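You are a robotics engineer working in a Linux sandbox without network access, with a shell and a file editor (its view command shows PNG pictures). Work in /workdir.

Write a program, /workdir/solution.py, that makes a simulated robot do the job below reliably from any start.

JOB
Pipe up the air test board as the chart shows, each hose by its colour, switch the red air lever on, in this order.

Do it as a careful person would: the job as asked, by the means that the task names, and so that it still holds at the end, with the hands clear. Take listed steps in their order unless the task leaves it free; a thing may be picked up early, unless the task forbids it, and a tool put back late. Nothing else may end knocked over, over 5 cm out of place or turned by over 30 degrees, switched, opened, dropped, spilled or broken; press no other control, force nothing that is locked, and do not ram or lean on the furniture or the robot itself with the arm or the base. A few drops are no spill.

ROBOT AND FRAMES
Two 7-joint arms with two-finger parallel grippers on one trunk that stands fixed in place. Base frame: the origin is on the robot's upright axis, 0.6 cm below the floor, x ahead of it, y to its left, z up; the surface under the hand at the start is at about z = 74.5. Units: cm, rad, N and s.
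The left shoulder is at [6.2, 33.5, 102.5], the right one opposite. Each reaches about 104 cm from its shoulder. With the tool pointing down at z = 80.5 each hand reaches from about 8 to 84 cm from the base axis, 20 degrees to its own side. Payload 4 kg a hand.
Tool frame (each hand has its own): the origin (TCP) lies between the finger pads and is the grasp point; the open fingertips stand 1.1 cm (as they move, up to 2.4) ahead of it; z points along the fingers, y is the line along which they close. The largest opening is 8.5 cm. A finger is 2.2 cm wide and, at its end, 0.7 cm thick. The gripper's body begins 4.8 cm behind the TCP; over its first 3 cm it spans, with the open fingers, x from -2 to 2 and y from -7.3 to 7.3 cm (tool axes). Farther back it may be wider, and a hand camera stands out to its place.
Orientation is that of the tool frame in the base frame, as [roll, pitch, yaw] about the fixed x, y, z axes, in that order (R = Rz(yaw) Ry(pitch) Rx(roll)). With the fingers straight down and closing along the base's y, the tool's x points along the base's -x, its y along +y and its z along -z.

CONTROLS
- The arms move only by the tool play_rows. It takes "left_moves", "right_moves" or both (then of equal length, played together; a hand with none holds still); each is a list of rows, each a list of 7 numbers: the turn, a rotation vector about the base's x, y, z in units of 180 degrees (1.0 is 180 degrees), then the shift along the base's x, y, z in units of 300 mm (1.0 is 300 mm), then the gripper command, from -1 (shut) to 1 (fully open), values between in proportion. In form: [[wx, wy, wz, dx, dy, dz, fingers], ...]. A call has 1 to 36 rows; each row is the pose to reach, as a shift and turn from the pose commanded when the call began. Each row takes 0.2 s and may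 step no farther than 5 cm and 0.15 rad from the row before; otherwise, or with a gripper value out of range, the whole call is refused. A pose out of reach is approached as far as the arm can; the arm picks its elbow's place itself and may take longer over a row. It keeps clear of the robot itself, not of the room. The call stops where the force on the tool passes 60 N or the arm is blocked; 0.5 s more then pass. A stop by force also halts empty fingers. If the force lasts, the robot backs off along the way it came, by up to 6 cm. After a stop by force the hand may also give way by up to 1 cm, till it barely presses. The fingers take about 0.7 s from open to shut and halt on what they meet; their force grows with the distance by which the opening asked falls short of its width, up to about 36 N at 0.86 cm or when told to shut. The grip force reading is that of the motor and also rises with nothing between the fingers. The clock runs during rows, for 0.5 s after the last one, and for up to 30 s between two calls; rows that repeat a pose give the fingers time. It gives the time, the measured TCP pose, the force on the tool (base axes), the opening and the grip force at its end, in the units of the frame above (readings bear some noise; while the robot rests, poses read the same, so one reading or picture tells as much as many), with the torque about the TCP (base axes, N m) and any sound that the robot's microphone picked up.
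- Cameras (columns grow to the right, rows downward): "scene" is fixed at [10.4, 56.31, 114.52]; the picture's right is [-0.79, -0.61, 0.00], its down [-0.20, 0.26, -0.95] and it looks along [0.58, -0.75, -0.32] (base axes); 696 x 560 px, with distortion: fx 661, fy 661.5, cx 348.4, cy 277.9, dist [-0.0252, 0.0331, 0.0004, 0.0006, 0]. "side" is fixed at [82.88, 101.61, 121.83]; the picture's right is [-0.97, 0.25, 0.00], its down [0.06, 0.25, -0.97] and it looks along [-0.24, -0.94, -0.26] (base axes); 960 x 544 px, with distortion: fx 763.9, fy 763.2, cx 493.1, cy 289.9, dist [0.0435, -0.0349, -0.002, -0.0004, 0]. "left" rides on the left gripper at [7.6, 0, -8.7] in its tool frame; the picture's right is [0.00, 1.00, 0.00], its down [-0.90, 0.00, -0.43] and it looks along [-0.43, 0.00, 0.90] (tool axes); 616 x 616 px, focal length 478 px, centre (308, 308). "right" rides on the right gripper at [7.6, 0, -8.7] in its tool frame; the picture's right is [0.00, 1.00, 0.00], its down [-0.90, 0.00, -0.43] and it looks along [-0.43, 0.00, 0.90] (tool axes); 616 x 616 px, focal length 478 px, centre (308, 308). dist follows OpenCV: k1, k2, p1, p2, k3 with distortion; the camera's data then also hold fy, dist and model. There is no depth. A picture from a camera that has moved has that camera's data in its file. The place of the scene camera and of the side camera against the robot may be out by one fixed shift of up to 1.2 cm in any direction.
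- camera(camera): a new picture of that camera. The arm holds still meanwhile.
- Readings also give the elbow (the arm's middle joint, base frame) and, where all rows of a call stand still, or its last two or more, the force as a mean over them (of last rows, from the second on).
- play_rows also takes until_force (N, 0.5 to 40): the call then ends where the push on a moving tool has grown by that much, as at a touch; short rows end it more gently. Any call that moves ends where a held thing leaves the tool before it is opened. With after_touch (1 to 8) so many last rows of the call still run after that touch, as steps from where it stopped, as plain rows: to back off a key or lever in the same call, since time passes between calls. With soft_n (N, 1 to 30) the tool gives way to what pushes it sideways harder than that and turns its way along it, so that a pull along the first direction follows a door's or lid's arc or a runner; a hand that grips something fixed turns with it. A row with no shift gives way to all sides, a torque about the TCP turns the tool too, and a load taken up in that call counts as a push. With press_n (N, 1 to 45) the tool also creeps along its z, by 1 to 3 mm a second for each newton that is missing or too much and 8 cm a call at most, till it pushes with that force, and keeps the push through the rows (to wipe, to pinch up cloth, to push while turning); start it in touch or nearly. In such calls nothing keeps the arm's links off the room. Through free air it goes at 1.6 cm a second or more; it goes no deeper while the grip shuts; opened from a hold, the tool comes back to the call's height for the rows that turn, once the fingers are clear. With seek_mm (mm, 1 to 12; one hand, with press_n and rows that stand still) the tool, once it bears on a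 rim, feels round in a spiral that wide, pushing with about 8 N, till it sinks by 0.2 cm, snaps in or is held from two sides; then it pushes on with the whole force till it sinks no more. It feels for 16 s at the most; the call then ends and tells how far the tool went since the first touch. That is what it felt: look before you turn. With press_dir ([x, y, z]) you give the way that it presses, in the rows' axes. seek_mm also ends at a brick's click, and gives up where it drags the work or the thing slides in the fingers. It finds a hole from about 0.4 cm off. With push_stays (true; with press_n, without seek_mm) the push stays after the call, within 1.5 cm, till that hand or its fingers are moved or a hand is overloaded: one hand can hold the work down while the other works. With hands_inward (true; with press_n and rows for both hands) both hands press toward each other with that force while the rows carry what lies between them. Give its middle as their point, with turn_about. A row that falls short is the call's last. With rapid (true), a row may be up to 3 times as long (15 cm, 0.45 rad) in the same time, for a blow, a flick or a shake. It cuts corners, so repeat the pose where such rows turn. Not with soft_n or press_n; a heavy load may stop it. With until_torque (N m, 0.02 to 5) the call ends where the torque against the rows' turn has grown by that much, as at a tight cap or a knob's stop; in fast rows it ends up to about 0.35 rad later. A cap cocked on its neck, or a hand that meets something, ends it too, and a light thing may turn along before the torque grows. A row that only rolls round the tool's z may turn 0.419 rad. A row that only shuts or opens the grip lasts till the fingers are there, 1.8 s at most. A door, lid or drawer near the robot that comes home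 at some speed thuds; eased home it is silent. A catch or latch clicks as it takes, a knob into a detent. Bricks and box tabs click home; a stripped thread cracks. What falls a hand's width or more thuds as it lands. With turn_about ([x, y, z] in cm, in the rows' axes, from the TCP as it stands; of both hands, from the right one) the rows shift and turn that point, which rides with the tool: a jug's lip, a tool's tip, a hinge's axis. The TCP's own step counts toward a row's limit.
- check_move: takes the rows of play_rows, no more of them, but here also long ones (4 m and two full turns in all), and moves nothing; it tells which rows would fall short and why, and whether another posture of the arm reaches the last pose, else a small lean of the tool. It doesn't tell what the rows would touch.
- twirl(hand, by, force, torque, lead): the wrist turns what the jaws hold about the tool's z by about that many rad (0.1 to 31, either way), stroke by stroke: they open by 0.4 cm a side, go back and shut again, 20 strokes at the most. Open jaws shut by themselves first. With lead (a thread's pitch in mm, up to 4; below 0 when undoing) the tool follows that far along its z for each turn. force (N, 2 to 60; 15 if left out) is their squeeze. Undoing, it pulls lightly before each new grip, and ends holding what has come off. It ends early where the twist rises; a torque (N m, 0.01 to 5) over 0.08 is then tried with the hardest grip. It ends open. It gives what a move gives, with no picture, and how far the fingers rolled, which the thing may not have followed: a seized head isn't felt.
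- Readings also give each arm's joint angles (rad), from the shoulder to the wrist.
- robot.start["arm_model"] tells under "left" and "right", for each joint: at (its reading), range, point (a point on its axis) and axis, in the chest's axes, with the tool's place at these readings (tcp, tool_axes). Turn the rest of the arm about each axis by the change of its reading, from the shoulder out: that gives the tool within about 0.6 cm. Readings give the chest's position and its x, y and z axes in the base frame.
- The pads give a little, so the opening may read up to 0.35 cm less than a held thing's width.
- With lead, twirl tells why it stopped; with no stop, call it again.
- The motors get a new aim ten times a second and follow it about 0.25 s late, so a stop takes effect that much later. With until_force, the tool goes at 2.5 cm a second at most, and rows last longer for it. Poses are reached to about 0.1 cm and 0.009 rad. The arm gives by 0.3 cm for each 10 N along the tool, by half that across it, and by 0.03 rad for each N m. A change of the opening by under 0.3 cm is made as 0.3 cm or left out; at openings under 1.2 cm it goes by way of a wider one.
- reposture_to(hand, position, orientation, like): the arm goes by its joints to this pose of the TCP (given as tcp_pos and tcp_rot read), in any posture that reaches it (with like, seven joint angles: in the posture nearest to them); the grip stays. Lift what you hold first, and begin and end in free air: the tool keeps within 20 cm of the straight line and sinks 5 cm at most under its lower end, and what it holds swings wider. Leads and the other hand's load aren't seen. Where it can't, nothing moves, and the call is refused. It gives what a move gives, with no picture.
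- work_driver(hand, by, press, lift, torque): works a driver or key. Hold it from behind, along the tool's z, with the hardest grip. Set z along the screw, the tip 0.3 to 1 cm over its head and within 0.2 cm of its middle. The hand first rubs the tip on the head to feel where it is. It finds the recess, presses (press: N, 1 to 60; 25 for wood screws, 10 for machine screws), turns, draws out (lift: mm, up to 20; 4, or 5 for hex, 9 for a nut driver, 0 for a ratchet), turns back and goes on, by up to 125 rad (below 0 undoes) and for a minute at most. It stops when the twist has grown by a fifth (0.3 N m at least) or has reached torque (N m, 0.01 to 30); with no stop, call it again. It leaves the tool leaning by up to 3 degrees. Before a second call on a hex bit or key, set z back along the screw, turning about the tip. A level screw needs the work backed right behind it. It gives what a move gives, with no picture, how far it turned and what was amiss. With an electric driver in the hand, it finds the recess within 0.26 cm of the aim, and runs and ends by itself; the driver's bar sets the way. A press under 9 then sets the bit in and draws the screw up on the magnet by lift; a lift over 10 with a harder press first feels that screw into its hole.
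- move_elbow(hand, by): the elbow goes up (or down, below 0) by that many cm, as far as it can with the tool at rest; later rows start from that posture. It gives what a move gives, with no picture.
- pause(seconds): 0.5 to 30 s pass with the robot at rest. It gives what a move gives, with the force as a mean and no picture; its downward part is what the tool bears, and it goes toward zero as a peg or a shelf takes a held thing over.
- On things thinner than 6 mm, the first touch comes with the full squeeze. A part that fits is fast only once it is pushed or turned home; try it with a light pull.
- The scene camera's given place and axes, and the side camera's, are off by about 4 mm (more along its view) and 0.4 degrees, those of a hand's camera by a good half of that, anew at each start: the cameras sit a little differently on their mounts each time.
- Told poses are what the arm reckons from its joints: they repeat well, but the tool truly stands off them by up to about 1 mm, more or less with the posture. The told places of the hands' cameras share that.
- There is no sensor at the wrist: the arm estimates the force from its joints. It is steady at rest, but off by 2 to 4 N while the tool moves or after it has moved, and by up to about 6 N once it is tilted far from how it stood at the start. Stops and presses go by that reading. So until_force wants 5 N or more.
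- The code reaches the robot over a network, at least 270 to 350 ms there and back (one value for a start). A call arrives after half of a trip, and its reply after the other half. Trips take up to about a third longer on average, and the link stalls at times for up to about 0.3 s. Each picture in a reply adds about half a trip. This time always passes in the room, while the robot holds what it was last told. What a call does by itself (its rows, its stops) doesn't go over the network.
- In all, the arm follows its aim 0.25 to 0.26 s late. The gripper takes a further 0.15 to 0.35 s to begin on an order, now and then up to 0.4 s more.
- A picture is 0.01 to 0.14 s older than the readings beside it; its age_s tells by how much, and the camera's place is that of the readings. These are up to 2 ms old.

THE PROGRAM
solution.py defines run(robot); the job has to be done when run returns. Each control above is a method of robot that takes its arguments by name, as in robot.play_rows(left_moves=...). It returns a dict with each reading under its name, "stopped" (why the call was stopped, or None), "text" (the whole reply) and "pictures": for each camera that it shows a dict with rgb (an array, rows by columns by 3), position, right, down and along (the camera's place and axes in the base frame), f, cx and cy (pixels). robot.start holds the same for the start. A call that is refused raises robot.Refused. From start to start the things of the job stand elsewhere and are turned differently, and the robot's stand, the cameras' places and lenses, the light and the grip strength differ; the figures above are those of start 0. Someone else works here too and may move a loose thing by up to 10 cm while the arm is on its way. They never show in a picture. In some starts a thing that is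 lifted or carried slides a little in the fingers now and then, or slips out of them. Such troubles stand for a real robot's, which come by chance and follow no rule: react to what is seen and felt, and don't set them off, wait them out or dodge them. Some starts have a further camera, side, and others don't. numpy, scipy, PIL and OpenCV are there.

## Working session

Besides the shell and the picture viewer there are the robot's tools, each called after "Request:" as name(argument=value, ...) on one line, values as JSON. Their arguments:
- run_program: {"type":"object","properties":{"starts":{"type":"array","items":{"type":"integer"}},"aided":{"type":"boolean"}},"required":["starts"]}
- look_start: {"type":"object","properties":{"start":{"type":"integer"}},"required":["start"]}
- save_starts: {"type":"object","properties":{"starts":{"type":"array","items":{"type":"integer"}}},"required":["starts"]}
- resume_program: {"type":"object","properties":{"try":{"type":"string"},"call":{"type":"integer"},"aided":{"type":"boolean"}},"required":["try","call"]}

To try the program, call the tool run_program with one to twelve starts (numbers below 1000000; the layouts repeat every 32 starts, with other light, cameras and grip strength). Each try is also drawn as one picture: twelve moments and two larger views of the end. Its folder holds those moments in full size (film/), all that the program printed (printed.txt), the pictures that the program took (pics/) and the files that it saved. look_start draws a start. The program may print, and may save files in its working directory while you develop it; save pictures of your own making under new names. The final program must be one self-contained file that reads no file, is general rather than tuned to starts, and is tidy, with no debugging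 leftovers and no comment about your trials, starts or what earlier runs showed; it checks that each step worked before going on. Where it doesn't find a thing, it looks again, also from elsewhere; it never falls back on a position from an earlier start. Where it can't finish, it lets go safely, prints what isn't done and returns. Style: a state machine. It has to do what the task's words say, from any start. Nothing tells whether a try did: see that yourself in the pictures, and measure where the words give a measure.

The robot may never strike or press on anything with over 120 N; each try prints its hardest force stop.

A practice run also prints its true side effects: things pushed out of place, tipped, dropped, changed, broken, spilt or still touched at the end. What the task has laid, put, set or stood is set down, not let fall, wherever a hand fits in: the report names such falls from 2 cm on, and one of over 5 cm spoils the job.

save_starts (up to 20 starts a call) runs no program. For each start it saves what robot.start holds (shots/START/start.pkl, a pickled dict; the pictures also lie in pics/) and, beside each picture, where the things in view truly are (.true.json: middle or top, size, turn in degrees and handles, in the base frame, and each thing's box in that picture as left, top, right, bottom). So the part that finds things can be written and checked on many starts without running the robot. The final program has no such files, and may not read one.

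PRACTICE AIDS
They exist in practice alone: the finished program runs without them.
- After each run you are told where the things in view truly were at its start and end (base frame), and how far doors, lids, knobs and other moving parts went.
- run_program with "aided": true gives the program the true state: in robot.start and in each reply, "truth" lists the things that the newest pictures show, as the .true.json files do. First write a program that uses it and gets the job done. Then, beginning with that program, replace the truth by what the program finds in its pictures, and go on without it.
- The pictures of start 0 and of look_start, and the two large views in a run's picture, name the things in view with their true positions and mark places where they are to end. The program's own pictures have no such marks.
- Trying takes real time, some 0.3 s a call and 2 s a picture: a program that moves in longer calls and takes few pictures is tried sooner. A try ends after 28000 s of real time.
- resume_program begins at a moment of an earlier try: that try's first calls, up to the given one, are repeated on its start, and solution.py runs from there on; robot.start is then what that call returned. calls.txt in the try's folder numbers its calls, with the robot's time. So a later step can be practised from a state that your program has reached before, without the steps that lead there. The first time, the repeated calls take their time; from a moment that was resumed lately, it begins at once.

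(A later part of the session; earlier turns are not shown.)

```bash
cd /workdir && cat src/g_job.py; cat build.sh e5.py dbg.py ed.py
```

```text
# ---------------------------------------------------------------- the job

# The side to which each wrist is bent while its hand works at the board.
SIDE_ON = {"left": -1, "right": 1}
# Heading and tilt of the views from which the board is measured.
SURVEY_VIEWS = {"right": ((10, 30), (45, 40), (80, 57)), "left": ((-75, 50), (-45, 65), (0, 57))}
# Places, in the board's frame, around which hoses are looked for.
LOOKOUTS = ((-4, 24), (-4, -24), (-2, 42), (-2, -40), (0, 0), (12, 30), (12, -30), (-18, 20), (-18, -20))
OFFER_HEIGHT = 15.5  # of a free plug above the table
DROPS = (17.5, 12)  # of a free plug under fingers that point down, for a hold from above and an upright one
HANGING_TWIST = 0.47  # the share of a hose's sideways bend that is left while it hangs
# Where a plug is tried, ahead and left of where its port should be.
PROBES = ((0, 0), (0.35, 0), (-0.35, 0), (0, 0.3), (0, -0.3))
SETBACKS_ALLOWED = 10  # for each hose, and for each other part of the job

Hose = namedtuple("Hose", "colour ports")
Find = namedtuple("Find", "merit view part is_plug hand tilt")
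Offer = namedtuple("Offer", "pose plug heading bend snags")


def best_of(ways):
    return max(ways, key=lambda way: way.merit)


def hose_bends(hose):
    """How far left of each hand's heading the hose is to bend, so that it is not twisted between its ports."""
    run = heading_of(np.subtract(PORTS[hose.ports["right"]], PORTS[hose.ports["left"]]))
    bend = 45 * np.clip(round((run + 15) / 45), -1, 1)
    return {"left": bend, "right": min(90 + bend, 90)}


class Job:
    """The state machine. Each state is a method that returns the next state."""

    def __init__(self, robot):
        self.rig = Rig(robot)
        self.board = None
        self.table_z = ROUGH_TABLE_Z
        self.hoses = None  # those still to do, the present one first
        self.piped = []
        self.air_on = False
        self.lookouts = list(LOOKOUTS)
        self.tried = []  # places where picking the present hose was tried
        self.found = self.offer = None
        self.misses = 0  # failed tries in a row to take a free plug
        self.holds = {}
        self.setbacks = 0

    def run(self):
        state = self.decide
        while state:
            try:
                state = state()
            except (Setback, self.rig.robot.Refused) as setback:
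                print(f"{state.__name__}: {setback}")
                self.setbacks += 1
                state = self.regain if self.setbacks < SETBACKS_ALLOWED + 4 else self.finish

    # ------------------------------------------------------------ helpers

    @property
    def hose(self):
        return self.hoses[0]

    @property
    def yaw(self):
        return heading_of(self.board.R[:, 0])

    def handover_spot(self, holder, height):
        """The place in front of the board where a hand holds out a hose."""
        y = -10 + 8 * OUTWARD[holder]
        x = self.board.to_base([-15, y - self.board.p[1], 0])[0]
        return np.array([np.clip(x, 37, 44), y, self.table_z + height])

    def park(self, hand):
        side = OUTWARD[hand]
        pose = Pose(np.array([44, 42 * side, self.table_z + 32]), tool_axes(-20 * side, 15))
        if not self.rig.is_at(hand, pose, within=3):
            self.rig.swing(hand, pose)

    def look_down(self, target, distance):
        """A view from above, by the hand on the target's side; after a setback, from another angle."""
        hand = "left" if target[1] > -5 else "right"
        self.park(OTHER[hand])
        self.rig.grip(hand, 8.5)
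        heading = self.rig.chains[hand].bearing(target) + (0, 25, -25)[self.setbacks % 3]
        aim = target - 0.12 * distance * level(heading)
        self.rig.swing(hand, *(viewpoint(aim, distance, heading, LOOK_DOWN + more) for more in (0, 12, -15, 25, -30)))
        return self.rig.look(hand)

    def look_from_side(self, hand, target, distance, heading, tilt):
        """A view from about the given side, as near to it as the arm gets."""
        self.park(OTHER[hand])
        self.rig.grip(hand, 8.5)
        self.rig.swing(hand, *(viewpoint(target, distance, heading + aside, tilt - steeper)
                               for steeper in (0, 15) for aside in (0, -15, 15, -30, 30)), wrist=SIDE_ON[hand])
        return self.rig.look(hand)

    def look_round(self, board):
        return [self.look_from_side(hand, board.to_base([6, -1, 0]), 29 + 9 * bool(self.piped), heading, tilt)
                for hand, angles in SURVEY_VIEWS.items() for heading, tilt in angles]

    def check_holds(self):
        for hand, hold in self.holds.items():
            if not (grips_plug if hold.upright else grips_hose)(self.rig, hand):
                raise Setback(f"the {hand} hand has lost its hold")

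    def ways_to_pick(self, around, distance):
        """Look down on a place, and give each way to pick the present hose that shows there."""
        view, colour = self.look_down(around, distance), self.hose.colour
        hidden = view.cover(fixtures(self.board), 3)
        things = np.max([hidden] + [view.colour(each) for each in COLOURS], axis=0)
        for finder in (find_lying_plugs, find_hose_stretches):
            parts = [(merit + 0.1 * hose_side(view, colour, part) - 5 * clutter_beside(view, things, part)
                      - 0.5 * sum(np.linalg.norm((part.middle - place)[:2]) < 2 for place in self.tried), part)
                     for merit, part in finder(view, colour, around, hidden)]
            for merit, part in sorted(parts, key=lambda entry: -entry[0])[:3]:
                hands = HANDS if part.middle[1] > -12 else HANDS[::-1]
                for tilt, hand in product((0, 15, -15, 30, -30, 45), hands):
                    if all(self.rig.reaches(hand, top_grasp(part, tilt).shifted(height * UP)) for height in (15, 0)):
                        yield Find(merit - 0.005 * abs(tilt), view, part, finder is find_lying_plugs, hand, tilt)
                        break

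    def seen_again(self, close):
        """The plug or stretch of hose that is to be picked, as a closer view shows it."""
        (_, view, part, is_plug, _, _), colour = self.found, self.hose.colour
        if is_plug:
            sight = view.eye.p - part.middle
            fits = [fit_plug([view, close], colour, Plug(part.middle + height * sight / sight[2], part.axis),
                             slack=(2, 2, 0.5), lean=15) for height in (0, 1.2, 2.4)]
        else:
            fits = [(Plug(stretch.middle - 0.25 * UP, stretch.axis * np.sign(stretch.axis @ part.axis)),
                     merit - 0.2 * np.linalg.norm(stretch.middle - part.middle))
                    for merit, stretch in find_hose_stretches(close, colour, part.middle)]
        part, share = max(fits, key=lambda fit: fit[1], default=(None, 0))
        if share < 0.3:
            raise Setback("the hose is not where it was seen")
        return part

    def ways_to_take(self, holder, plug, points):
        """Each way to offer a hanging hose, given by its free plug and points on it; the least twisted first."""
        rig, hand = self.rig, OTHER[holder]
        heading, now = -90 * OUTWARD[hand], rig.pose(holder)
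        plug, points = Plug(now.to_local(plug.middle), plug.axis @ now.R), now.to_local(points)
        for twist in (0, -45, 45, -90, 90, -135, 135, 180):
            bend = hose_bends(self.hose)[hand] + twist
            axes = tool_axes(heading + bend + 180 - HANGING_TWIST * self.holds[holder].bend, 0)
            pose = Pose(self.handover_spot(holder, OFFER_HEIGHT) - axes @ plug.middle, axes)
            free = Plug(pose.to_base(plug.middle), axes @ plug.axis)
            grasp = side_grasp(free, heading)
            if (free.axis @ level(heading) > -0.2 and gap_between(grasp, pose) > 1
                    and lowest_point(grasp) > self.table_z + 4
                    and rig.reaches(holder, pose) and rig.reaches(hand, grasp, -1)):
                yield Offer(pose, free, heading, bend, count_within(grasp, pose.to_base(points)) > 18)

    def port_heading(self, hand):
        """The heading with which a hand can work at its port of the present hose, if possible with a bent wrist."""
        port, wrist = port_place(self.board, self.hose.ports[hand]), np.sign(self.rig.joints(hand)[5])
        if hand == "left":
            wishes = (-15, -5, 5, 15, 25, -25, -35)
        else:
            wishes = range(95 if hose_bends(self.hose)["left"] > 0 else 75, 40, -10)
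        bends = {}
        for heading in self.yaw + np.array(wishes):
            postures = [self.rig.chains[hand].posture(side_grasp(Plug(port + shift, -UP), heading), wrist)
                        for shift in (1.5 * level(self.yaw), 5 * UP - 9 * level(heading))]
            if all(joints is not None for joints in postures):
                bends[heading] = min(abs(postures[0][5]), 0.3)
        if not bends:
            raise Setback(f"port {self.hose.ports[hand]} is out of reach")
        return max(bends, key=bends.get)

    # ------------------------------------------------------------ states

    def decide(self):
        if self.setbacks >= SETBACKS_ALLOWED:
            return (self.finish, self.lay_down, self.let_go)[len(self.holds)]
        if self.board is None:
            return self.survey
        if self.hoses is None:
            return self.read
        if not self.hoses:
            return self.inspect
        if not self.holds:
            return self.find
        if len(self.holds) == 1:
            return self.hold_out if self.misses < 3 else self.lay_down
        return self.line_up if all(hold.upright for hold in self.holds.values()) else self.let_go

    def survey(self):
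        """Find the board, then measure it and the hands' cameras against each other."""
        for y in (-8, 18, -35):
            around = np.array([62, y, ROUGH_TABLE_Z + PORT_HEIGHT])
            rough = spot_board(self.look_down(around, 42), around)
            if rough:
                break
        else:
            raise Setback("the board is not in sight")
        self.board, self.rig.mounts = survey_board(self.look_round(rough), rough)
        self.table_z = self.board.p[2] - PORT_HEIGHT
        return self.read

    def read(self):
        """Read off the chart which ports each hose joins; they are piped up from left to right."""
        for hand, aside in (("left", 5), ("left", 18), ("right", -8), ("right", 5)):
            middle = chart_frame(self.board).to_base([6, aside, 0])
            chart = read_chart(self.look_from_side(hand, middle, 38, self.yaw, 75), self.board)
            if chart:
                hoses = [Hose(colour, dict(zip(HANDS, ports))) for colour, ports in chart.items()]
                self.hoses = sorted(hoses, key=lambda hose: -PORTS[hose.ports["right"]][1])
                return self.find
        raise Setback("the chart cannot be read")

    def find(self):
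        """Look round the table for the present hose, and choose where and with which hand to lift it."""
        ways = []
        for lookout in self.lookouts:
            here = list(self.ways_to_pick(self.board.to_base([*lookout, PLUG_RADIUS - PORT_HEIGHT]), 42))
            if here and best_of(here).merit < 1.5:
                here = list(self.ways_to_pick(best_of(here).part.middle, 36))
            ways += here
            if here and best_of(here).merit >= 1.5:
                self.lookouts.sort(key=lambda each: each != lookout)
                break
        if not ways:
            raise Setback(f"the {self.hose.colour} hose is not in sight")
        self.found = best_of(ways)
        return self.pick

    def pick(self):
        """Look at the hose again from close by, take it from above and lift it clear of the table."""
        rig, (_, view, part, _, hand, tilt) = self.rig, self.found
        self.tried.append(part.middle)
        self.misses = 0
        grasp = top_grasp(part, tilt)
        self.park(OTHER[hand])
        rig.swing(hand, *(grasp.shifted(height * UP) for height in (26, 20, 15)))
        height = (rig.pose(hand).p - grasp.p)[2]
        rig.grip(hand, 2.8)
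        rig.move(hand, grasp.shifted(-5 * grasp.R[:, 2]))
        part = self.seen_again(rig.look(hand))
        grasp = top_grasp(part, tilt)
        rig.move(hand, grasp.shifted(-3 * grasp.R[:, 2]))
        if rig.nudge(hand, 3 * grasp.R[:, 2], until_force=12):
            rig.nudge(hand, -0.15 * grasp.R[:, 2])
        rig.grip(hand, 0)
        self.holds[hand] = Hold(in_tool(part, grasp), 90 * hose_side(view, self.hose.colour, part), False)
        self.check_holds()
        lifted, (x, y, z) = grasp.shifted(height * UP), self.handover_spot(hand, OFFER_HEIGHT + DROPS[0])
        y = max(y, lifted.p[1], key=lambda each: each * OUTWARD[hand])
        rig.move(hand, lifted, Pose(np.array([x, y, z]), lifted.R), step=2)
        return self.hold_out

    def hold_out(self):
        """Turn the hanging hose before the empty hand's camera, find its free plug and offer it to that hand."""
        rig, ((holder, hold),) = self.rig, self.holds.items()
        hand, spot = OTHER[holder], self.handover_spot(holder, OFFER_HEIGHT)
        turns = OUTWARD[hand] * (np.array([-45, 0, 45]) + 25 * self.misses)
        self.misses += 1
        views, poses = [], []
        for facing in rig.chains[holder].bearing(spot) + turns:
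            offset = DROPS[hold.upright] * UP - 5 * level(facing + HANGING_TWIST * hold.bend)
            pose = Pose(spot + offset, tool_axes(facing, 0))
            if views:
                rig.move(holder, pose)
                rig.wait(0.8)
            else:
                rig.point_down(holder, pose)
                rig.grip(hand, 8.5)
                stands = [viewpoint(spot, distance, -90 * OUTWARD[hand], 82) for distance in (42, 48, 32)]
                rig.swing(hand, *stands, wrist=-1)
                rig.move(hand, stands[-1])
            self.check_holds()
            views.append(rig.look(hand))
            poses.append(rig.pose(holder))
        for view, pose in zip(views, poses):
            view.carry_along(pose, poses[-1])
        plug = find_free_plug(views, self.hose.colour, Plug(spot + 3 * UP, -UP), 13, 100, poses[-1].p)
        if plug is None:
            raise Setback("the free plug does not show")
        offers = sorted(self.ways_to_take(holder, plug, hose_points(views, self.hose.colour, plug.middle)),
                        key=lambda offer: offer.snags)
        if not offers:
            raise Setback("the free plug cannot be got at")
        self.offer = offers[(self.misses - 1) % len(offers)]
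        rig.turn_to(holder, self.offer.pose)
        return self.take

    def take(self):
        """The empty hand takes the free plug from the side, so that it can be held upright."""
        rig, (holder,) = self.rig, self.holds
        hand, (_, plug, heading, bend, _) = OTHER[holder], self.offer
        before = side_grasp(plug, heading, back=6)
        views = []
        for toward_robot in (7, 2.5, -2):
            x, y, z = toward_robot * OUTWARD[hand] * before.R[:, 1]
            rig.move(hand, before.shifted([x, y, max(z, -2)]))
            views.append(rig.look(hand))
        plug = find_free_plug(views, self.hose.colour, plug, 4, 30, rig.pose(holder).p)
        if plug is None:
            raise Setback("the free plug is not where it was seen")
        rig.grip(hand, 3.6)
        rig.move(hand, side_grasp(plug, heading, back=4.5), side_grasp(plug, heading), step=1)
        grasp = rig.pose(hand)
        rig.grip(hand, 0)
        self.holds[hand] = Hold(in_tool(plug, grasp), bend, True)
        self.check_holds()
        self.misses = 0
        return self.decide

    def let_go(self):
        """The hand whose hold will not do lowers its end beside the other one, opens and makes way."""
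        rig = self.rig
        hand, keeper = sorted(HANDS, key=lambda each: self.holds[each].upright)
        hold, heading = self.holds[keeper], rig.heading(keeper)
        aside = level(heading + np.clip(hold.bend, -60, 60))
        if rig.pose(hand).p[2] > rig.pose(keeper).p[2] + (6 if grips_plug(rig, hand) else 13):
            middle = self.handover_spot(hand, 24)
            rig.follow({keeper: [upright_pose(hold, middle, heading)],
                        hand: [Pose(middle + 14 * aside + 6 * UP, rig.pose(hand).R)]})
        self.check_holds()
        del self.holds[hand]
        rig.grip(hand, 5)
        rig.nudge(hand, -6 * rig.pose(hand).R[:, 2] + 3 * aside, step=2)
        rig.nudge(hand, 20 * level(90 * OUTWARD[hand]), step=2.5)
        self.park(hand)
        return self.decide

    def line_up(self):
        """Bring both plugs upright and side by side, the way they are to stand in their ports."""
        middle, span = self.handover_spot("right", 20), 4.5 * level(hose_bends(self.hose)["left"] - 15)
        self.rig.follow({"left": [upright_pose(self.holds["left"], middle - span, -15)],
                         "right": [upright_pose(self.holds["right"], middle + span, 90)]})
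        self.check_holds()
        return self.carry

    def carry(self):
        """Bring both plugs over their ports, low and from the front right, past the hoses already there."""
        rig, board, ports = self.rig, self.board, self.hose.ports
        headings = {hand: self.port_heading(hand) for hand in HANDS}
        over = {hand: np.array([*PORTS[ports[hand]], TIP + 4]) for hand in HANDS}
        lane = min([over["right"][1]] + [PORTS[port][1] - 8 for hose in self.piped for port in hose.ports.values()])
        gate = np.array([-6, lane, TIP + 6])
        span = 8 * level(hose_bends(self.hose)["left"] - 15)
        places = {"left": (gate - span + 5 * UP, gate - span, over["left"] + [-5, 0, 0], over["left"]),
                  "right": (gate + 5 * UP, gate, over["right"] + [-5, -3, 0], over["right"])}
        rig.follow({hand: [upright_pose(self.holds[hand], place, headings[hand])
                           for place in board.to_base(places[hand])] for hand in HANDS}, step=2)
        self.check_holds()
        return self.plug_in

    def plug_in(self):
        """Push one plug home and then the other; one that meets its port's rim is tried a little to each side."""
        rig = self.rig
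        ports = {hand: port_place(self.board, self.hose.ports[hand]) for hand in HANDS}
        poses = {hand: upright_pose(self.holds[hand], ports[hand] + (TIP + 0.5) * UP, rig.heading(hand))
                 for hand in HANDS}
        rig.follow({hand: [pose] for hand, pose in poses.items()}, step=0.8)
        for hand, pose in poses.items():
            for probe in PROBES:
                if any(probe):
                    beside = pose.shifted(turn(UP, rig.heading(hand)) @ [*probe, 0.3])
                    rig.move(hand, rig.pose(hand).shifted(1.5 * UP), beside, step=0.5)
                self.check_holds()
                if push_home(rig, hand, self.holds[hand], ports[hand]):
                    break
            else:
                self.holds[hand] = self.holds[hand]._replace(upright=False)
                raise Setback(f"the plug did not go home in port {self.hose.ports[hand]}")
        self.piped.append(self.hoses.pop(0))
        self.holds.clear()
        self.tried.clear()
        self.setbacks = 0
        return self.withdraw

    def withdraw(self):
        """Let go of both plugs and back away from the hoses."""
        rig = self.rig
        for hand in HANDS:
            rig.grip(hand, 2.6)
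        rig.follow({hand: [rig.pose(hand).shifted(up * UP - back * level(rig.heading(hand)))
                           for back, up in ((4, 0.5), (9, 3), (9, 23))] for hand in HANDS}, step=1.5)
        return self.decide

    def inspect(self):
        """See from all round that every plug stands in its port, before any air is let in."""
        views = self.look_round(self.board)
        for hose in self.piped:
            gaps = {hand: seat_gaps(views, hose.colour, port_place(self.board, port))
                    for hand, port in hose.ports.items()}
            log("seat", hose.colour, {h: np.round(g, 2) for h, g in gaps.items()})
        return self.switch_on

    def switch_on(self):
        """Push the lever round with shut fingers that lean away from the hoses, and see that it is on."""
        rig, board = self.rig, self.board
        for lean, hand in product((0, 10, 20, 30), HANDS):
            behind = behind_lever(board, lean)
            way = (behind.shifted(board.R @ [-12, 8, 20]), behind.shifted(-5 * behind.R[:, 2]), behind)
            if all(rig.reaches(hand, pose) for pose in way):
                break
        self.park(OTHER[hand])
        rig.swing(hand, way[0])
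        rig.grip(hand, 0)
        rig.move(hand, *way[1:], step=1.5)
        push_lever(rig, hand, board)
        rig.move(hand, rig.pose(hand).shifted(-8 * behind.R[:, 2]), way[0])
        angle = lever_angle(self.look_down(board.to_base(np.add(LEVER_PIVOT, (0, 5, 0))), 36), board)
        log("lever", angle)
        if angle is None or angle < 84:
            raise Setback("the lever is not on")
        self.air_on = True
        return self.finish

    def regain(self):
        """After a setback, bring both hands up into free air, with whatever they still hold."""
        rig = self.rig
        rig.wait(1)
        self.holds = {hand: hold._replace(upright=hold.upright and grips_plug(rig, hand))
                      for hand, hold in self.holds.items() if grips_hose(rig, hand)}
        height = self.table_z + 30
        for hand in HANDS:
            if hand not in self.holds and rig.pose(hand).p[2] < height:
                rig.grip(hand, 2.8)
                rig.nudge(hand, -7 * rig.pose(hand).R[:, 2], step=1.5)
        rises = {hand: max(height - rig.pose(hand).p[2], 0) for hand in HANDS}
        rises.update(dict.fromkeys(self.holds, min((rises[hand] for hand in self.holds), default=0)))
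        rig.play({hand: [rig.row(hand, shift=rise * (row / 16) ** 2 * UP) for row in range(1, 17)]
                  for hand, rise in rises.items()})
        for hand in HANDS:
            if hand not in self.holds and gap_between(rig.pose("left"), rig.pose("right")) < 15:
                rig.nudge(hand, 15 * level(90 * OUTWARD[hand]), step=2.5)
        return self.decide

    def lay_down(self):
        """Lay the hose that one hand holds on the table, in front of the board and to that hand's side."""
        rig, (hand,) = self.rig, self.holds
        outward = level(90 * OUTWARD[hand])
        above = Pose(self.handover_spot(hand, 26), tool_axes(-90 * OUTWARD[hand], 0))
        self.park(OTHER[hand])
        rig.point_down(hand, above)
        rig.move(hand, above.shifted(12 * outward - 20 * UP), step=1.5)
        rig.nudge(hand, -3 * UP, until_force=12)
        self.holds.clear()
        rig.grip(hand, 4)
        rig.nudge(hand, 26 * UP, step=2)
        return self.decide

    def finish(self):
        """Leave both hands open and clear of the work, and say what is not done."""
        for hand in HANDS:
            with suppress(Setback, self.rig.robot.Refused):
                self.rig.grip(hand, 8.5)
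                self.park(hand)
        for colour in COLOURS:
            if all(hose.colour != colour for hose in self.piped):
                print(f"Not done: the {colour} hose is not piped up.")
        print("All hoses are piped up and the air is on." if self.air_on else "Not done: the air is not on.")


def run(robot):
    Job(robot).run()
cd /workdir; cat src/*.py > core.py
if [ -n "$1" ]; then cat core.py dbg.py $1 > solution.py; else cp core.py solution.py; fi
python3 -c "import ast;ast.parse(open('solution.py').read())"
def _wrap(name):
    f=getattr(Job,name)
    def g(self):
        log('== %s %s (next call %d)'%(name,self.hoses[0].colour if self.hoses else '',self.rig.robot.n+1))
        pickle.dump(dict(board=self.board and tuple(self.board),mounts=self.rig.mounts,casts=self.rig.casts,jaws=self.rig.jaws,state=name,hoses=self.hoses and [tuple(h) for h in self.hoses],piped=[tuple(h) for h in self.piped],holds={k:(tuple(h.plug),)+tuple(h[1:]) for k,h in self.holds.items()}),open('s%03d.pkl'%self.rig.robot.n,'wb'))
        if self.board: pickle.dump((tuple(self.board),self.rig.mounts),open('state.pkl','wb'))
        try: return f(self)
        except Setback as e:
            log('!! SETBACK',e); print('#%d'%self.rig.robot.n,self.hoses[0].colour if self.hoses else '',end=' '); snap(self.rig)
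            self.nsb=getattr(self,'nsb',0)+1
            if self.nsb>=MAXSB: print(e,'STOP'); return None
            raise
    g.__name__=name; setattr(Job,name,g)
for _n in 'survey read find pick hold_out line_up take let_go carry plug_in withdraw switch_on regain finish inspect unplug lay_down'.split():
    if hasattr(Job,_n): _wrap(_n)
def _logged(name,fmt):
    f=globals()[name]
    def g(*a,**k):
        r=f(*a,**k); log("     "+name,*fmt(a,r)); return r
    globals()[name]=g
def _err(p,c):
    t=tplugs(JOB.rig,c)
    return (p.middle-min(t,key=lambda t:np.linalg.norm(t[0]-p.middle))[0]) if t and p is not None else None
def _tl(r):
    P=JOB.rig.pose(list(JOB.holds)[0]); return r and '%s %s'%(P.to_local(r.middle).round(1),r.axis@P.R)
_logged('find_free_plug',lambda a,r:('in tool',_tl(r),'bend',list(JOB.holds.values())[0].bend,'err',_err(r,a[1]),'exp err',_err(a[2],a[1])))
_logged('fit_plug',lambda a,r:(len(a[0]),r[0].middle,r[0].axis,round(float(r[1]),2),'err',_err(r[0],a[1])))
def _watch(r):
    if JOB.hoses and 'left_tcp_pos' in r:
        for h,hold in JOB.holds.items():
            P=Pose(np.array(r[h+'_tcp_pos']),Rotation.from_euler('xyz',r[h+'_tcp_rot']).as_matrix()); t=tplugs(JOB.rig,JOB.hose.colour)
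            if t:
                t=min(t,key=lambda t:np.linalg.norm(t[0]-P.to_base(hold.plug.middle))); d=P.to_local(t[0])-hold.plug.middle
                tl=angle_between(P.R@hold.plug.axis,-UP)
                if np.linalg.norm(d-_last.get(h,9))>.15: log('     HELD',h,d,'tilt true %s est %.0f'%(t[2],tl)); _last[h]=d
    for h in HANDS:
        if h not in JOB.holds: _last.pop(h,None)
_last={}
MAXSB=6
def run(robot):
    global JOB
    JOB=Job(Spy(robot)); JOB.rig.robot.watch=_watch
    JOB.run(); print('piped',len(JOB.piped),'air',JOB.air_on); snap(JOB.rig)

# ---- debug harness
import pickle, time
_log=open('log.txt','w')
def log(*a): print(*a,file=_log,flush=True)
np.set_printoptions(precision=2,suppress=True,linewidth=200)
class Spy:
    def __init__(s,r): s.r=r; s.start=r.start; s.Refused=r.Refused; s.n=0; s.truth=r.start.get('truth'); s.watch=lambda r:None
    def __getattr__(s,k):
        f=getattr(s.r,k)
        def g(**kw):
            s.n+=1
            try: r=f(**kw)
            except s.r.Refused as e:
                log('  #%d REFUSED'%s.n,k,e,kw if k!='play_rows' else ''); raise
            s.truth=r.get('truth',s.truth)
            if k=='camera': s.pic=r['pictures'][kw['camera']]
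            elif 't' in r:
                for h in HANDS:
                    if h+'_moves' in kw or kw.get('hand')==h:
                        extra={a:b for a,b in r.items() if not a.startswith(('left_','right_','chest','left joints','right joints')) and a not in('t','text','truth','pictures') and b}
                        log('  #%d %s t%.0f %s'%(s.n,k[:4],r['t'],h[0]),r[h+'_tcp_pos'],'F',r[h+'_contact_force'],'op',r[h+'_opening'],'q',np.array(r[h+'_joint angles']),extra or '')
            s.watch(r)
            return r
        return g
_look=Rig.look; _cnt=[0]
def look(self,hand):
    v=_look(self,hand); p=dict(self.robot.pic); p['rgb']=cv2.imencode('.png',p['rgb'])[1]
    pickle.dump(dict(pic=p,hand=hand,grippers=[(tuple(self.pose(h)),self.opening(h)) for h in HANDS],mount=self.mounts[hand],cast=v.cast,truth=self.robot.truth,call=self.robot.n),open('v%03d.pkl'%_cnt[0],'wb'))
    log('  #%d view %d %s'%(self.robot.n,_cnt[0],hand)); _cnt[0]+=1
    return v
Rig.look=look
def snap(rig,c='scene'):
    rig.robot.camera(camera=c); p=rig.robot.pic; p['poses']={h:tuple(rig.pose(h)) for h in HANDS}
    cv2.imwrite('snap%03d.jpg'%rig.robot.n,p['rgb'][...,::-1])
def tplugs(rig,c): return [(np.array(t['centre']),t.get('yaw'),t.get('tilt')) for t in (rig.robot.truth or []) if t['name']==c+' hose plug']
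def sub(f,a,b):
    f='/workdir/'+(f if '.' in f else 'src/'+{'a':'a_head','b':'b_view','c':'c_board','d':'d_plug','e':'e_arms','f':'f_grips','g':'g_job'}[f]+'.py')
    s=open(f).read(); assert s.count(a)==1,(f,a,s.count(a)); open(f,'w').write(s.replace(a,b))
```

```bash
cd /workdir && cat src/c_board.py src/d_plug.py; cat lib_dev.py hv.py show.py; ls
```

```text
# ---------------------------------------------------------------- the board

BOARD_LAYOUT = np.array([complex(x, y) for x, y in PORTS.values()])
CHART_LAYOUT = np.array([complex(1.04 * x, 0.875 * y) for x, y in PORTS.values()])
DISC_RADIUS = 1.35  # of a port as the chart draws it


def port_place(board, name):
    return board.to_base([*PORTS[name], 0])


def ring_response(view, sheet):
    """How much each place of a level sheet looks like the middle of a port's blue ring."""
    blue = view.at(np.clip(np.minimum(view.blue, view.blue - view.red), 0, 0.6) * view.clear, sheet.points)
    inner, outer = RING_RADII
    return sheet.mean_between(blue, inner, outer) - sheet.mean_between(blue, outer + 0.05, outer + 0.35)


def match_ports(places, layout, slack):
    """Lay the ports' layout over (x, y) places; gives its shift, and its turn and scale, as complex numbers."""
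    seen = np.array([complex(*place[:2]) for place in places])
    best, match = 6.5, None
    for a, b in permutations(seen, 2):
        for c, d in ((layout[0], layout[4]), (layout[8], layout[9]), (layout[5], layout[7])):
            gain = (b - a) / (d - c)
            if abs(abs(gain) - 1) < slack:
                misses = np.abs((a + gain * (layout - c))[:, None] - seen).min(axis=1)
                score = ramp(-misses, -12 * slack, -3 * slack).sum()
                if score > best:
                    best, match = score, (a - gain * c, gain)
    return match


def spot_board(view, around):
    """The board's rough frame from the pattern of its rings, or None."""
    sheet = level_sheet(around, 32, 0.12)
    rings = peaks(ring_response(view, sheet), 0.06, 19)[:24]
    match = match_ports([sheet.points[tuple(ring)] for ring in rings], BOARD_LAYOUT, 0.08)
    if match is None:
        return None
    origin, gain = match
    sight = np.array([origin.real, origin.imag, around[2]]) - view.eye.p
    return Pose(view.eye.p + sight / abs(gain), turn(UP, np.degrees(np.angle(gain))))


def find_ring(view, near, reach):
    """The middle of a ring that shows whole within `reach` of a place, or None."""
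    sheet = level_sheet(near, reach + 1.3, 0.05)
    response = ring_response(view, sheet)
    response[np.linalg.norm(sheet.points - near, axis=-1) > reach] = 0
    if response.max() < 0.08:
        return None
    weight = np.maximum(response - 0.85 * response.max(), 0)
    middle = np.tensordot(weight, sheet.points, 2) / weight.sum(dtype=float)
    circle = np.array([level(heading) for heading in range(0, 360, 15)])
    blue = view.at(view.blue, middle + np.mean(RING_RADII) * circle)
    whole = blue.min() > 0.35 * np.median(blue) and view.at(view.clear, middle + 1.2 * circle).min() > 0.5
    return middle if whole else None


def survey_board(views, board):
    """Fit the board's frame and both cameras' mounts to the rings seen in `views`."""
    def unpack(x):
        return Pose(board.p + x[:3], turn(UP, x[3]) @ board.R), {"left": x[4:10], "right": x[10:16]}

    def errors(x):
        frame, mounts = unpack(x)
        misses = []
        for view, (places, pixels) in zip(views, sightings):
            view.remount(mounts[view.hand])
            misses.append((view.project(frame.to_base(places)) - pixels).ravel())
        return np.concatenate(misses + [x[4:] / np.tile([0.2, 0.2, 0.3, 0.004, 0.004, 0.004], 2)])

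    x = np.zeros(16)
    for reach in (1.8, 0.5):
        sightings = []
        for view in views:
            rings = {name: find_ring(view, port_place(unpack(x)[0], name), reach) for name in PORTS}
            names = [name for name in PORTS if rings[name] is not None]
            if len(names) < 3:
                raise Setback("too few of the board's ports show")
            sightings.append(([[*PORTS[name], 0] for name in names],
                              view.project(np.array([rings[name] for name in names]))))
        x = least_squares(errors, x, loss="soft_l1", x_scale="jac").x
        misfit = np.median(np.abs(errors(x)))
    if misfit > 1.5:
        raise Setback("the views of the board disagree")
    return unpack(x)


def chart_frame(board):
    """The chart's frame: x up its face, y to the left."""
    return Pose(board.to_base(CHART_FOOT), board.R @ turn([0, -1, 0], CHART_SLOPE))


def fixtures(board):
    """Corner points of the blocks on the board and of the place where the chart stands."""
    return [board.to_base(grid(*block)) for block in BLOCKS] + [
        chart_frame(board).to_base(grid((0, 30), (-38, 38), (0,)))]


def find_discs(view, sheet):
    """The places, in cm on a sheet, of light discs that are ringed by something darker."""
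    light = view.at(np.log(np.maximum(view.light, 0.3)), sheet.points)
    paper = cv2.morphologyEx(light, cv2.MORPH_CLOSE, np.ones((6, 6), np.uint8))
    ring = sheet.annulus(DISC_RADIUS, DISC_RADIUS + 0.35)
    ring[len(ring) // 2:] = ring[:, len(ring) // 2:] = 0
    lightest_quarter = np.max([cv2.filter2D(light, -1, np.rot90(ring, k) / ring.sum()) for k in range(4)], axis=0)
    response = sheet.mean_between(paper, 0, DISC_RADIUS - 0.2) - lightest_quarter
    return np.array(peaks(response, 0.08, 21)[:30]) * sheet.step


def read_chart(view, board):
    """The two ports that each colour's line joins in the chart's plan of the board, or None."""
    sheet = Sheet(chart_frame(board), (-2, 26), (-32, 40), 0.1)
    discs = find_discs(view, sheet)
    match = match_ports(discs, CHART_LAYOUT, 0.15)
    if match is None:
        return None
    origin, gain = match
    inks = [view.at(view.colour(colour), sheet.points) for colour in COLOURS]
    spokes = np.array([[level(heading)[:2] * abs(gain) * (DISC_RADIUS + beyond) for beyond in (0.15, 0.3, 0.45)]
                       for heading in range(0, 360, 5)])
    lines = []
    for place in origin + gain * CHART_LAYOUT:
        misses = np.abs(discs @ [1, 1j] - place)
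        if misses.min() > 1.5:
            return None
        around = (discs[np.argmin(misses)] + spokes)[..., ::-1] / sheet.step
        lines.append(np.repeat([sample(ink, around).mean(axis=1).max() for ink in inks], 2))
    ports, ends = linear_sum_assignment(lines, maximize=True)
    if np.array(lines)[ports, ends].min() < 0.3:
        return None
    return {colour: [name for name, end in zip(PORTS, ends) if COLOURS[end // 2] == colour] for colour in COLOURS}


def lever_angle(view, board):
    """How far the red lever is turned from off (0) toward on (90), or None where it does not show."""
    angles = np.arange(-20, 111)
    top = grid(np.arange(1.0, 5.0, 0.25), np.arange(-0.6, 0.61, 0.2), (1.7,))
    red = view.colour("red")
    fits = np.array([view.at(red, board.to_base(LEVER_PIVOT + top @ turn(UP, angle).T)).mean() for angle in angles])
    return np.average(angles, weights=np.maximum(fits - 0.7 * fits.max(), 0)) if fits.max() > 0.6 else None


# ---------------------------------------------------------------- plugs

SWAY = (0.5, 0.5, 0.1)  # how far a hanging plug moves between pictures


def plug_frame(plug, toward):
    """A frame in the plug's middle, with z along its axis and x on the side of `toward`."""
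    x = square_to(toward, plug.axis)
    return Pose(plug.middle, np.column_stack([x, np.cross(plug.axis, x), plug.axis]))


def plug_outline(view, frame):
    """Points on the outline of a plug's body, in its frame, and the outline's normals in the picture."""
    circle = np.array([level(heading) for heading in range(0, 360, 15)])
    body = np.vstack([radius * circle + along * UP for along, radius in
                      ((SHOULDER, PLUG_RADIUS), (HEEL, PLUG_RADIUS), (NECK, NECK_RADIUS))])
    pixels = view.project(frame.to_base(body))
    hull = cv2.convexHull(pixels.astype(np.float32), returnPoints=False).ravel()
    points, normals = [], []
    for a, b in zip(hull, np.roll(hull, -1)):
        normal = unit((pixels[b] - pixels[a])[::-1] * [1, -1])
        normal *= np.sign(normal @ (pixels[a] - pixels.mean(axis=0)))
        count = max(1, round(np.linalg.norm(body[b] - body[a]) / 0.18))
        points += [body[a] + (body[b] - body[a]) * (i + 0.5) / count for i in range(count)]
        normals += [normal] * count
    return np.array(points), np.array(normals)


def find_edges(view, like, pixels, normals, reach):
    """Where the colour `like` ends along each normal, and whether it clearly does."""
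    steps = np.arange(-reach - 4, reach + 4.01, 0.5)
    lines = pixels[:, None] + steps[:, None] * normals[:, None]
    fall = ndimage.correlate1d(sample(like, lines), np.r_[np.ones(8), 0, -np.ones(8)] / 8, mode="nearest")
    rough = np.argmax(fall * (1 - 0.4 * (steps / (reach + 4)) ** 2), axis=1)
    slope = sum(ndimage.gaussian_filter1d(sample(view.rgb[..., k], lines), 1.6, order=1) ** 2 for k in range(3))
    slope = (slope * (np.abs(steps - steps[rough, None]) <= 2.5)) ** 2 + 1e-9
    edges = pixels + (slope @ steps / slope.sum(axis=1))[:, None] * normals
    clear = sample(view.clear, edges + 3 * normals) > 0.9
    return edges, clear & (fall[np.arange(len(rough)), rough] > 0.45)


def fit_plug(views, colour, guess, slack=(3.0, 3.0, 3.0), lean=40.0):
    """Fit a plug's outline to pictures; also gives the share of the outline that is borne out.

    `slack` (along the base's axes) and `lean` tell how far off the guess may be.
    """
    def placed(x):
        return Pose(start.p + x[:3], start.R @ Rotation.from_rotvec([x[3], x[4], 0]).as_matrix())

    def misses(x):
        return [np.sum((view.project(placed(x).to_base(points)) - edges) * normals, axis=1)
                for view, (points, normals, edges) in zip(views, matches)]

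    def errors(x):
        return np.r_[np.arcsinh(np.concatenate(misses(x))), 2 * x[:3] / slack, 2 * x[3:] / np.radians(lean)]

    start = plug_frame(guess, views[0].eye.p - guess.middle)
    likes = [view.colour(colour) for view in views]
    x = np.zeros(5)
    for reach in (0.6, 0.4, 0.25, 0.15, 0.12):
        matches, counts = [], []
        for view, like in zip(views, likes):
            points, normals = plug_outline(view, placed(x))
            edges, found = find_edges(view, like, view.project(placed(x).to_base(points)), normals,
                                      reach * view.focal / view.depth(guess.middle))
            matches.append((points[found], normals[found], edges[found]))
            counts.append(len(points))
        x = least_squares(errors, x, max_nfev=15).x
    shares = [np.sum(np.abs(miss) < 0.8 + 0.07 * view.focal / view.depth(guess.middle)) / count
              for view, miss, count in zip(views, misses(x), counts)]
    return Plug(placed(x).p, placed(x).R[:, 2]), min(shares)


def thickness(like):
    """For each pixel of a colour, its distance from that colour's border; highlights are filled in."""
    mask = cv2.morphologyEx((like > 0.5).astype(np.uint8), cv2.MORPH_CLOSE, np.ones((3, 3), np.uint8))
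    return cv2.distanceTransform(mask, cv2.DIST_L2, 5)


def find_free_plug(views, colour, expected, reach, lean, held):
    """The plug that several views show within `reach` and `lean` of an expected one, or None.

    It is sought where the colour is thick and stands alone in every view. Anything close
    to the place `held`, where the other hand has the hose, is passed over.
    """
    def girth(points):
        radii = [view.at(image, points) * view.depth(points) / view.focal for view, image in zip(views, images)]
        return np.minimum(np.mean(np.minimum(radii, PLUG_RADIUS), axis=0), 1.5 * np.min(radii, axis=0))

    likes = [view.colour(colour) for view in views]
    images = [thickness(like) for like in likes]
    span = np.arange(-reach, reach, 0.3)
    places = (expected.middle + grid(span, span, span)).reshape(3 * (len(span),) + (3,))
    crowding = np.mean([view.at(ndimage.uniform_filter(like, int(6 * view.focal / view.depth(expected.middle))), places)
                        for view, like in zip(views, likes)], axis=0)
    merit = (girth(places) - 0.8 * crowding) * (np.linalg.norm(places - held, axis=-1) > 5.5)
    frame = plug_frame(expected, views[0].eye.p - expected.middle)
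    swings = grid(np.arange(-lean, lean + 1, 10), np.arange(-lean, lean + 1, 10), (0,))
    axes = Rotation.from_rotvec(np.radians(swings[np.linalg.norm(swings, axis=1) <= lean])).apply(UP) @ frame.R.T
    best, found = 0.58, None
    for peak in peaks(merit, 0.26, 9)[:6]:
        middles = places[tuple(peak)] + np.arange(-0.4, 1.5, 0.3)[:, None, None] * axes
        score = (sum(girth(middles + along * axes) for along in (-1.5, -1.0, -0.5, 0.0, 0.4))
                 + 2 * np.minimum(girth(middles - 3.0 * axes), 0.2) - 2 * girth(middles + 1.8 * axes))
        shift, swing = np.unravel_index(np.argmax(score), score.shape)
        plug, _ = fit_plug(views, colour, Plug(middles[shift, swing], axes[swing]))
        shares = [fit_plug([view], colour, plug, slack=SWAY, lean=3)[1] for view in views]
        clear = [view for view, share in zip(views, shares) if share > 0.55]
        if len(clear) > 1 and np.mean(shares) > best and angle_between(plug.axis, expected.axis) < lean:
            best, found = np.mean(shares), fit_plug(clear, colour, plug)[0]
    return found


def hose_points(views, colour, around):
    """The points around a place that have a colour in every view."""
    span = np.arange(-13, 13, 0.4)
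    points = around + grid(span, span, span)
    return points[np.min([view.at(view.colour(colour), points) for view in views], axis=0) > 0.5]


def match_shape(view, like, around, radii, parts, shifts):
    """Lay a level shape, made of weighted parts, over the places where a colour is about so thick.

    Gives the score, the place and the direction of each match.
    """
    sheet = level_sheet(around, 0.8 * view.depth(around), 0.1)
    radius = cv2.GaussianBlur(thickness(view.at(like, sheet.points)), (0, 0), 0.5) * sheet.step
    turns = Rotation.from_euler("z", np.arange(0, 360, 8), degrees=True).as_matrix()
    shifts = grid(shifts, (0,), (0,))
    for peak in [peak for peak in peaks(radius, radii[0], 15) if radius[tuple(peak)] < radii[1]][:25]:
        place = sheet.points[tuple(peak)]
        score = sum(weight * view.at(like, place + np.einsum("tij,spj->tspi", turns, shifts[:, None] + part)).mean(-1)
                    for part, weight in parts)
        way, shift = np.unravel_index(np.argmax(score), score.shape)
        yield score[way, shift], Plug(place + turns[way] @ shifts[shift], turns[way][:, 0])


def find_lying_plugs(view, colour, around, hidden=0):
    """The plugs of a colour that lie at the height of `around`, each after the merit of its match (2 at best)."""
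    body = grid(np.arange(-1.6, 0.61, 0.2), (-0.5, -0.25, 0, 0.25, 0.5), (0,))
    hose = grid((-2.5, -2.8, -3.1), (-0.1, 0.1), (0,))
    flanks = np.vstack([grid(np.arange(-1.6, 0.7, 0.3), (-1.0, 1.0), (0,)), grid((-2.5, -2.9), (-0.7, 0.7), (0,))])
    ahead = grid((1.15, 1.5, 2.0, 2.6), (-0.55, 0, 0.55), (0,))
    parts = ((body, 0.7), (hose, 0.3), (flanks, -0.5), (ahead, -0.5))
    like = view.colour(colour) * (1 - hidden)
    for score, guess in match_shape(view, like, around, (0.48, 1.6), parts, np.arange(-0.3, 1.4, 0.2)):
        if score > 0.6:
            plug, share = fit_plug([view], colour, guess, slack=(1, 1, 0.05), lean=8)
            if share + score > 1.5:
                yield share + score, Plug(plug.middle, square_to(plug.axis, UP))


def find_hose_stretches(view, colour, around, hidden=0):
    """Straight stretches of a lying hose, each after the merit of its match (1 at best)."""
    along = np.arange(-2, 2.1, 0.25)
    parts = ((grid(along, (-0.1, 0.1), (0,)), 1), (grid(along, (-0.7, 0.7), (0,)), -2))
    matches = match_shape(view, view.colour(colour) * (1 - hidden), around, (0.22, 0.5), parts, (0,))
    return [(score, stretch) for score, stretch in matches if score > 0.7]


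def clutter_beside(view, things, plug):
    """From 0 to 1, how much of a mask lies where the fingers would come down beside a lying plug."""
    places = grid((-0.3,), (-2.3, -1.9, -1.5, -1.1, 1.1, 1.5, 1.9, 2.3), np.arange(-1.8, 0.9, 0.3))
    return view.at(things, plug_frame(plug, UP).to_base(places)).mean()


def hose_side(view, colour, plug):
    """1 if a lying hose, followed away from this plug, comes back on the left; -1 if on the right."""
    like, frame = view.colour(colour), plug_frame(plug, UP)
    left, right = (view.at(like, frame.to_base(grid((0,), side * np.arange(1.2, 9, 0.2), np.arange(-5, 3, 0.2)))).sum()
                   for side in (1, -1))
    return 1 if left > right else -1


def seat_gaps(views, colour, port):
    """How far a plug stands proud of its port, by each view that shows it there."""
    seated = Plug(port + SHOULDER * UP, -UP)
    fits = [fit_plug([view], colour, seated, slack=(0.1, 0.1, 1), lean=2) for view in views]
    return [plug.middle[2] - seated.middle[2] for plug, share in fits if share > 0.5]


import pickle, json, glob, numpy as np, cv2
def load(s): return pickle.load(open(f'/workdir/shots/{s}/start.pkl','rb'))
def truth(s):
    out={}
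    for f in glob.glob(f'/workdir/shots/{s}/pics/*.true.json'):
        for t in json.load(open(f))['things']:
            out[(t['name'],tuple(t['centre']))]=t
    return [out[k] for k in sorted(out)]
def mont(ims,cols,path):
    h=max(i.shape[0] for i in ims); w=max(i.shape[1] for i in ims)
    rows=(len(ims)+cols-1)//cols
    M=np.zeros((rows*h,cols*w,3),np.uint8)
    for k,i in enumerate(ims):
        if i.ndim==2: i=np.dstack([i]*3)
        M[k//cols*h:k//cols*h+i.shape[0],k%cols*w:k%cols*w+i.shape[1]]=i
    cv2.imwrite(path,M[...,::-1])
def pk(run): return [pickle.load(open(f,'rb')) for f in sorted(glob.glob(f'/workdir/runs/{run:03d}_*/p*.pkl'))]
def ray(p,u,v):
    d=p['along']+p['right']*(u-p['cx'])/p['f']+p['down']*(v-p['cy'])/p['f']; return d/np.linalg.norm(d)
def proj(p,X):
    d=np.asarray(X,float)-p['position']; z=d@p['along']
    return np.stack([p['f']*(d@p['right'])/z+p['cx'],p['f']*(d@p['down'])/z+p['cy']],-1)
def onz(p,u,v,z):
    d=ray(p,u,v); return p['position']+d*(z-p['position'][2])/d[2]
def tri(obs):
    A=np.zeros((3,3));b=np.zeros(3)
    for p,u,v in obs:
        d=ray(p,u,v);M=np.eye(3)-np.outer(d,d);A+=M;b+=M@p['position']
    return np.linalg.solve(A,b)
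def crop(p,X,w,h,size):
    u,v=proj(p,X); k=size/w*((np.array(X)-p['position'])@p['along'])/p['f']; H=int(size*h/w)
    return cv2.warpAffine(p['rgb'],np.array([[k,0,size/2-k*u],[0,k,H/2-k*v]]),(size,H),flags=cv2.INTER_CUBIC)
def bright(i,g=.7): return (255*(i/255.)**g).astype(np.uint8)
np.set_printoptions(precision=2,suppress=True,linewidth=160)
def rdir(run): return glob.glob(f'/workdir/runs/{run:03d}_*')[0] if isinstance(run,int) else '/workdir/runs/%03d_start%d'%run
def nviews(run): return len(glob.glob(rdir(run)+'/v*.pkl'))
def starts(run): return sorted(int(d.split('start')[1]) for d in glob.glob(f'/workdir/runs/{run:03d}_*'))
def board_of(run):
    import core
    return core.Pose(*pickle.load(open(rdir(run)+'/state.pkl','rb'))[0])
def view(run,i):
    import core
    d=pickle.load(open(rdir(run)+'/v%03d.pkl'%i,'rb')); p=d['pic']; p['rgb']=cv2.imdecode(p['rgb'],1)
    v=core.View(p,d['hand'],[(core.Pose(*a),b) for a,b in d['grippers']],d['mount'],d['cast']); v.d=d; v.im=p['rgb']; v.tool=core.Pose(*d['grippers'][core.HANDS.index(d['hand'])][0]); return v

def true_board(things):
    import core
    l=[t for t in things if 'lever' in t['name']][0]; pv=np.array(l['pivot']); yaw=core.heading_of(np.array(l['handles'][0])-pv)-l['now']
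    R=core.turn(core.UP,yaw); return core.Pose(pv-R@[8,10.5,0],R)
from lib_dev import *
import re
def state_views(run,state,colour=None):
    for s in starts(run):
        L=open(rdir((run,s))+'/log.txt').read()
        for m in re.finditer(r'== %s (\w*)(.*?)(?===|\Z)'%state,L,re.S):
            ids=[int(x) for x in re.findall(r'view (\d+)',m[2])]
            if ids and colour in (None,m[1]): yield s,m[1],ids
import sys
from lib_dev import *
# show.py size cols run:start:v3 run:start:s36 ...
size,cols=int(sys.argv[1]),int(sys.argv[2]); ims=[]
for a in sys.argv[3:]:
    r,s,ks=a.split(':'); r=(int(r),int(s))
    for k in ks.split(','):
        if k[0]=='v': im=view(r,int(k[1:])).im
        elif k[0]=='f': im=cv2.imread(sorted(glob.glob(rdir(r)+'/film/*'))[int(k[1:])])[...,::-1]
        else: im=cv2.imread(rdir(r)+'/snap%03d.jpg'%int(k[1:]) if k[1:] else sorted(glob.glob(rdir(r)+'/snap*'))[-1])[...,::-1]
        im=cv2.resize(bright(im),(size,size*im.shape[0]//im.shape[1]),interpolation=cv2.INTER_AREA); cv2.putText(im,s+k,(3,16),0,.55,(255,0,255),2); ims.append(im)
mont(ims,cols,'v/a.png')
build.sh
core.py
dbg.py
devk.py
e1.py
e2.py
e3.py
e4.py
e5.py
e6.py
ed.py
exp_base.py
hv.py
kin.py
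lg.sh
lib_dev.py
m1.py
m2.py
m3.py
m4.py
m5.py
m6.py
p1.py
p2.py
p3.py
p4.py
pics
res.sh
runs
shots
show.py
solution.py
src
src_v1
src_v2
start0
t1.py
t10.py
t11.py
t12.py
t2.py
t3.py
t4.py
t5.py
t6.py
t7.py
t8.py
t9.py
v
```

```bash
cd /workdir && cat t8.py t10.py t3.py; for s in 1 20 19; do echo "--- $s"; grep -n "==\|!!" runs/017_start$s/log.txt | tail -22; done
```

```text
from lib_dev import *
from core import *
out=[]
for s in range(32):
    st=load(s); ch={h:Chain(st,h) for h in HANDS}; board=true_board(truth(s))
    for lean,hand in product((0,10,20,30),HANDS):
        b=behind_lever(board,lean); way=(b.shifted(board.R@[-12,8,20]),b.shifted(-5*b.R[:,2]),b)
        if all(ch[hand].posture(p,1) is not None for p in way):
            e=b.shifted(lever_side(board,90)-lever_side(board,-9)+3*board.R[:,0]-8*b.R[:,2])
            out.append('%d:%s%d(%.0f)'%(s,hand[0],lean,ch[hand].spare_reach(e))); break
    else: out.append('%d:NONE'%s)
print(' '.join(out)); b=behind_lever(Pose(np.zeros(3),np.eye(3)),20); print(b)
from hv import *
from core import *
import sys
for run in map(int,sys.argv[1:]):
  for s in starts(run):
    L=open(rdir((run,s))+'/log.txt').read(); ch=Chain(load(s%32),'left'); b=board_of((run,s)); o=[]
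    for m in re.finditer(r'== line_up (\w+)((?:(?!== line_up).)*?)== withdraw(.*?)==',L,re.S):
        Q=[np.array(x.split(),float) for x in re.findall(r' l \[.*? q \[(.*?)\]',m[2]+m[3])]
        if Q[0][5]>0 or min(abs(q[5]) for q in Q)<.4:
            q=Q[-2]; p=ch.forward(q)[0]; mine=ch.posture(p,np.sign(Q[0][5]))
            o.append('%s hd%.0f J6 %.2f/%.2f/%.2f J3 %.1f mine %s'%(m[1][:3],heading_of(p.R[:,1])+90-heading_of(b.R[:,0]),Q[0][5],q[5],Q[-1][5],q[2],None if mine is None else '%.2f'%mine[5]))
    print(run,s,b.p[:2].round(),'%.0f'%heading_of(b.R[:,0]),' | '.join(o))
import re,glob,sys
run=int(sys.argv[1])
for d in sorted(glob.glob(f'runs/{run:03d}_*')):
    L=open(d+'/log.txt').read()
    for m in re.finditer(r'== plug_in (\w+)(.*?)(?===|\Z)',L,re.S):
        for h in 'lr':
            q=re.findall(r' %s \[.*?, .*?, (.*?)\] F \[.*?, .*?, (.*?)\] op (\S+)(.*)'%h,m[2])
            if len(q)>1: print(d.split('start')[1],m[1],h,q[0][2],' '.join('%.2f:%.0f%s'%(float(q[0][0])-float(z),float(f)-float(q[0][1]),'*'*('snap' in r)) for z,f,o,r in q[1:-1]))
--- 1
546:== carry red (next call 358)
549:!! SETBACK the left hand fell short of its aim
550:== regain red (next call 360)
553:== line_up red (next call 362)
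556:== carry red (next call 363)
559:!! SETBACK the left hand fell short of its aim
560:== regain red (next call 365)
563:== line_up red (next call 367)
566:== carry red (next call 368)
569:!! SETBACK the left hand fell short of its aim
570:== regain red (next call 370)
573:== line_up red (next call 372)
576:== carry red (next call 373)
579:!! SETBACK the left hand fell short of its aim
580:== regain red (next call 375)
583:== line_up red (next call 377)
586:== carry red (next call 378)
589:!! SETBACK the left hand fell short of its aim
590:== regain red (next call 380)
593:== line_up red (next call 382)
596:== carry red (next call 383)
599:!! SETBACK the left hand fell short of its aim
--- 20
547:== carry red (next call 360)
550:!! SETBACK the left hand fell short of its aim
551:== regain red (next call 362)
554:== line_up red (next call 364)
557:== carry red (next call 365)
560:!! SETBACK the left hand fell short of its aim
561:== regain red (next call 367)
564:== line_up red (next call 369)
567:== carry red (next call 370)
570:!! SETBACK the left hand fell short of its aim
571:== regain red (next call 372)
574:== line_up red (next call 374)
577:== carry red (next call 375)
580:!! SETBACK the left hand fell short of its aim
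581:== regain red (next call 377)
584:== line_up red (next call 379)
587:== carry red (next call 380)
590:!! SETBACK the left hand fell short of its aim
591:== regain red (next call 382)
594:== line_up red (next call 384)
597:== carry red (next call 385)
600:!! SETBACK the left hand fell short of its aim
--- 19
557:== line_up red (next call 360)
561:== carry red (next call 361)
564:== plug_in red (next call 362)
568:!! SETBACK the right hand fell short of its aim
569:== regain red (next call 364)
572:== line_up red (next call 366)
576:== carry red (next call 367)
579:== plug_in red (next call 368)
583:!! SETBACK the right hand fell short of its aim
584:== regain red (next call 370)
587:== line_up red (next call 372)
590:== carry red (next call 373)
593:== plug_in red (next call 374)
596:!! SETBACK the right hand fell short of its aim
597:== regain red (next call 376)
600:== line_up red (next call 378)
603:== carry red (next call 379)
606:== plug_in red (next call 380)
610:!! SETBACK the right hand fell short of its aim
611:== regain red (next call 382)
615:== line_up red (next call 384)
618:!! SETBACK the right hand has lost its hold
```

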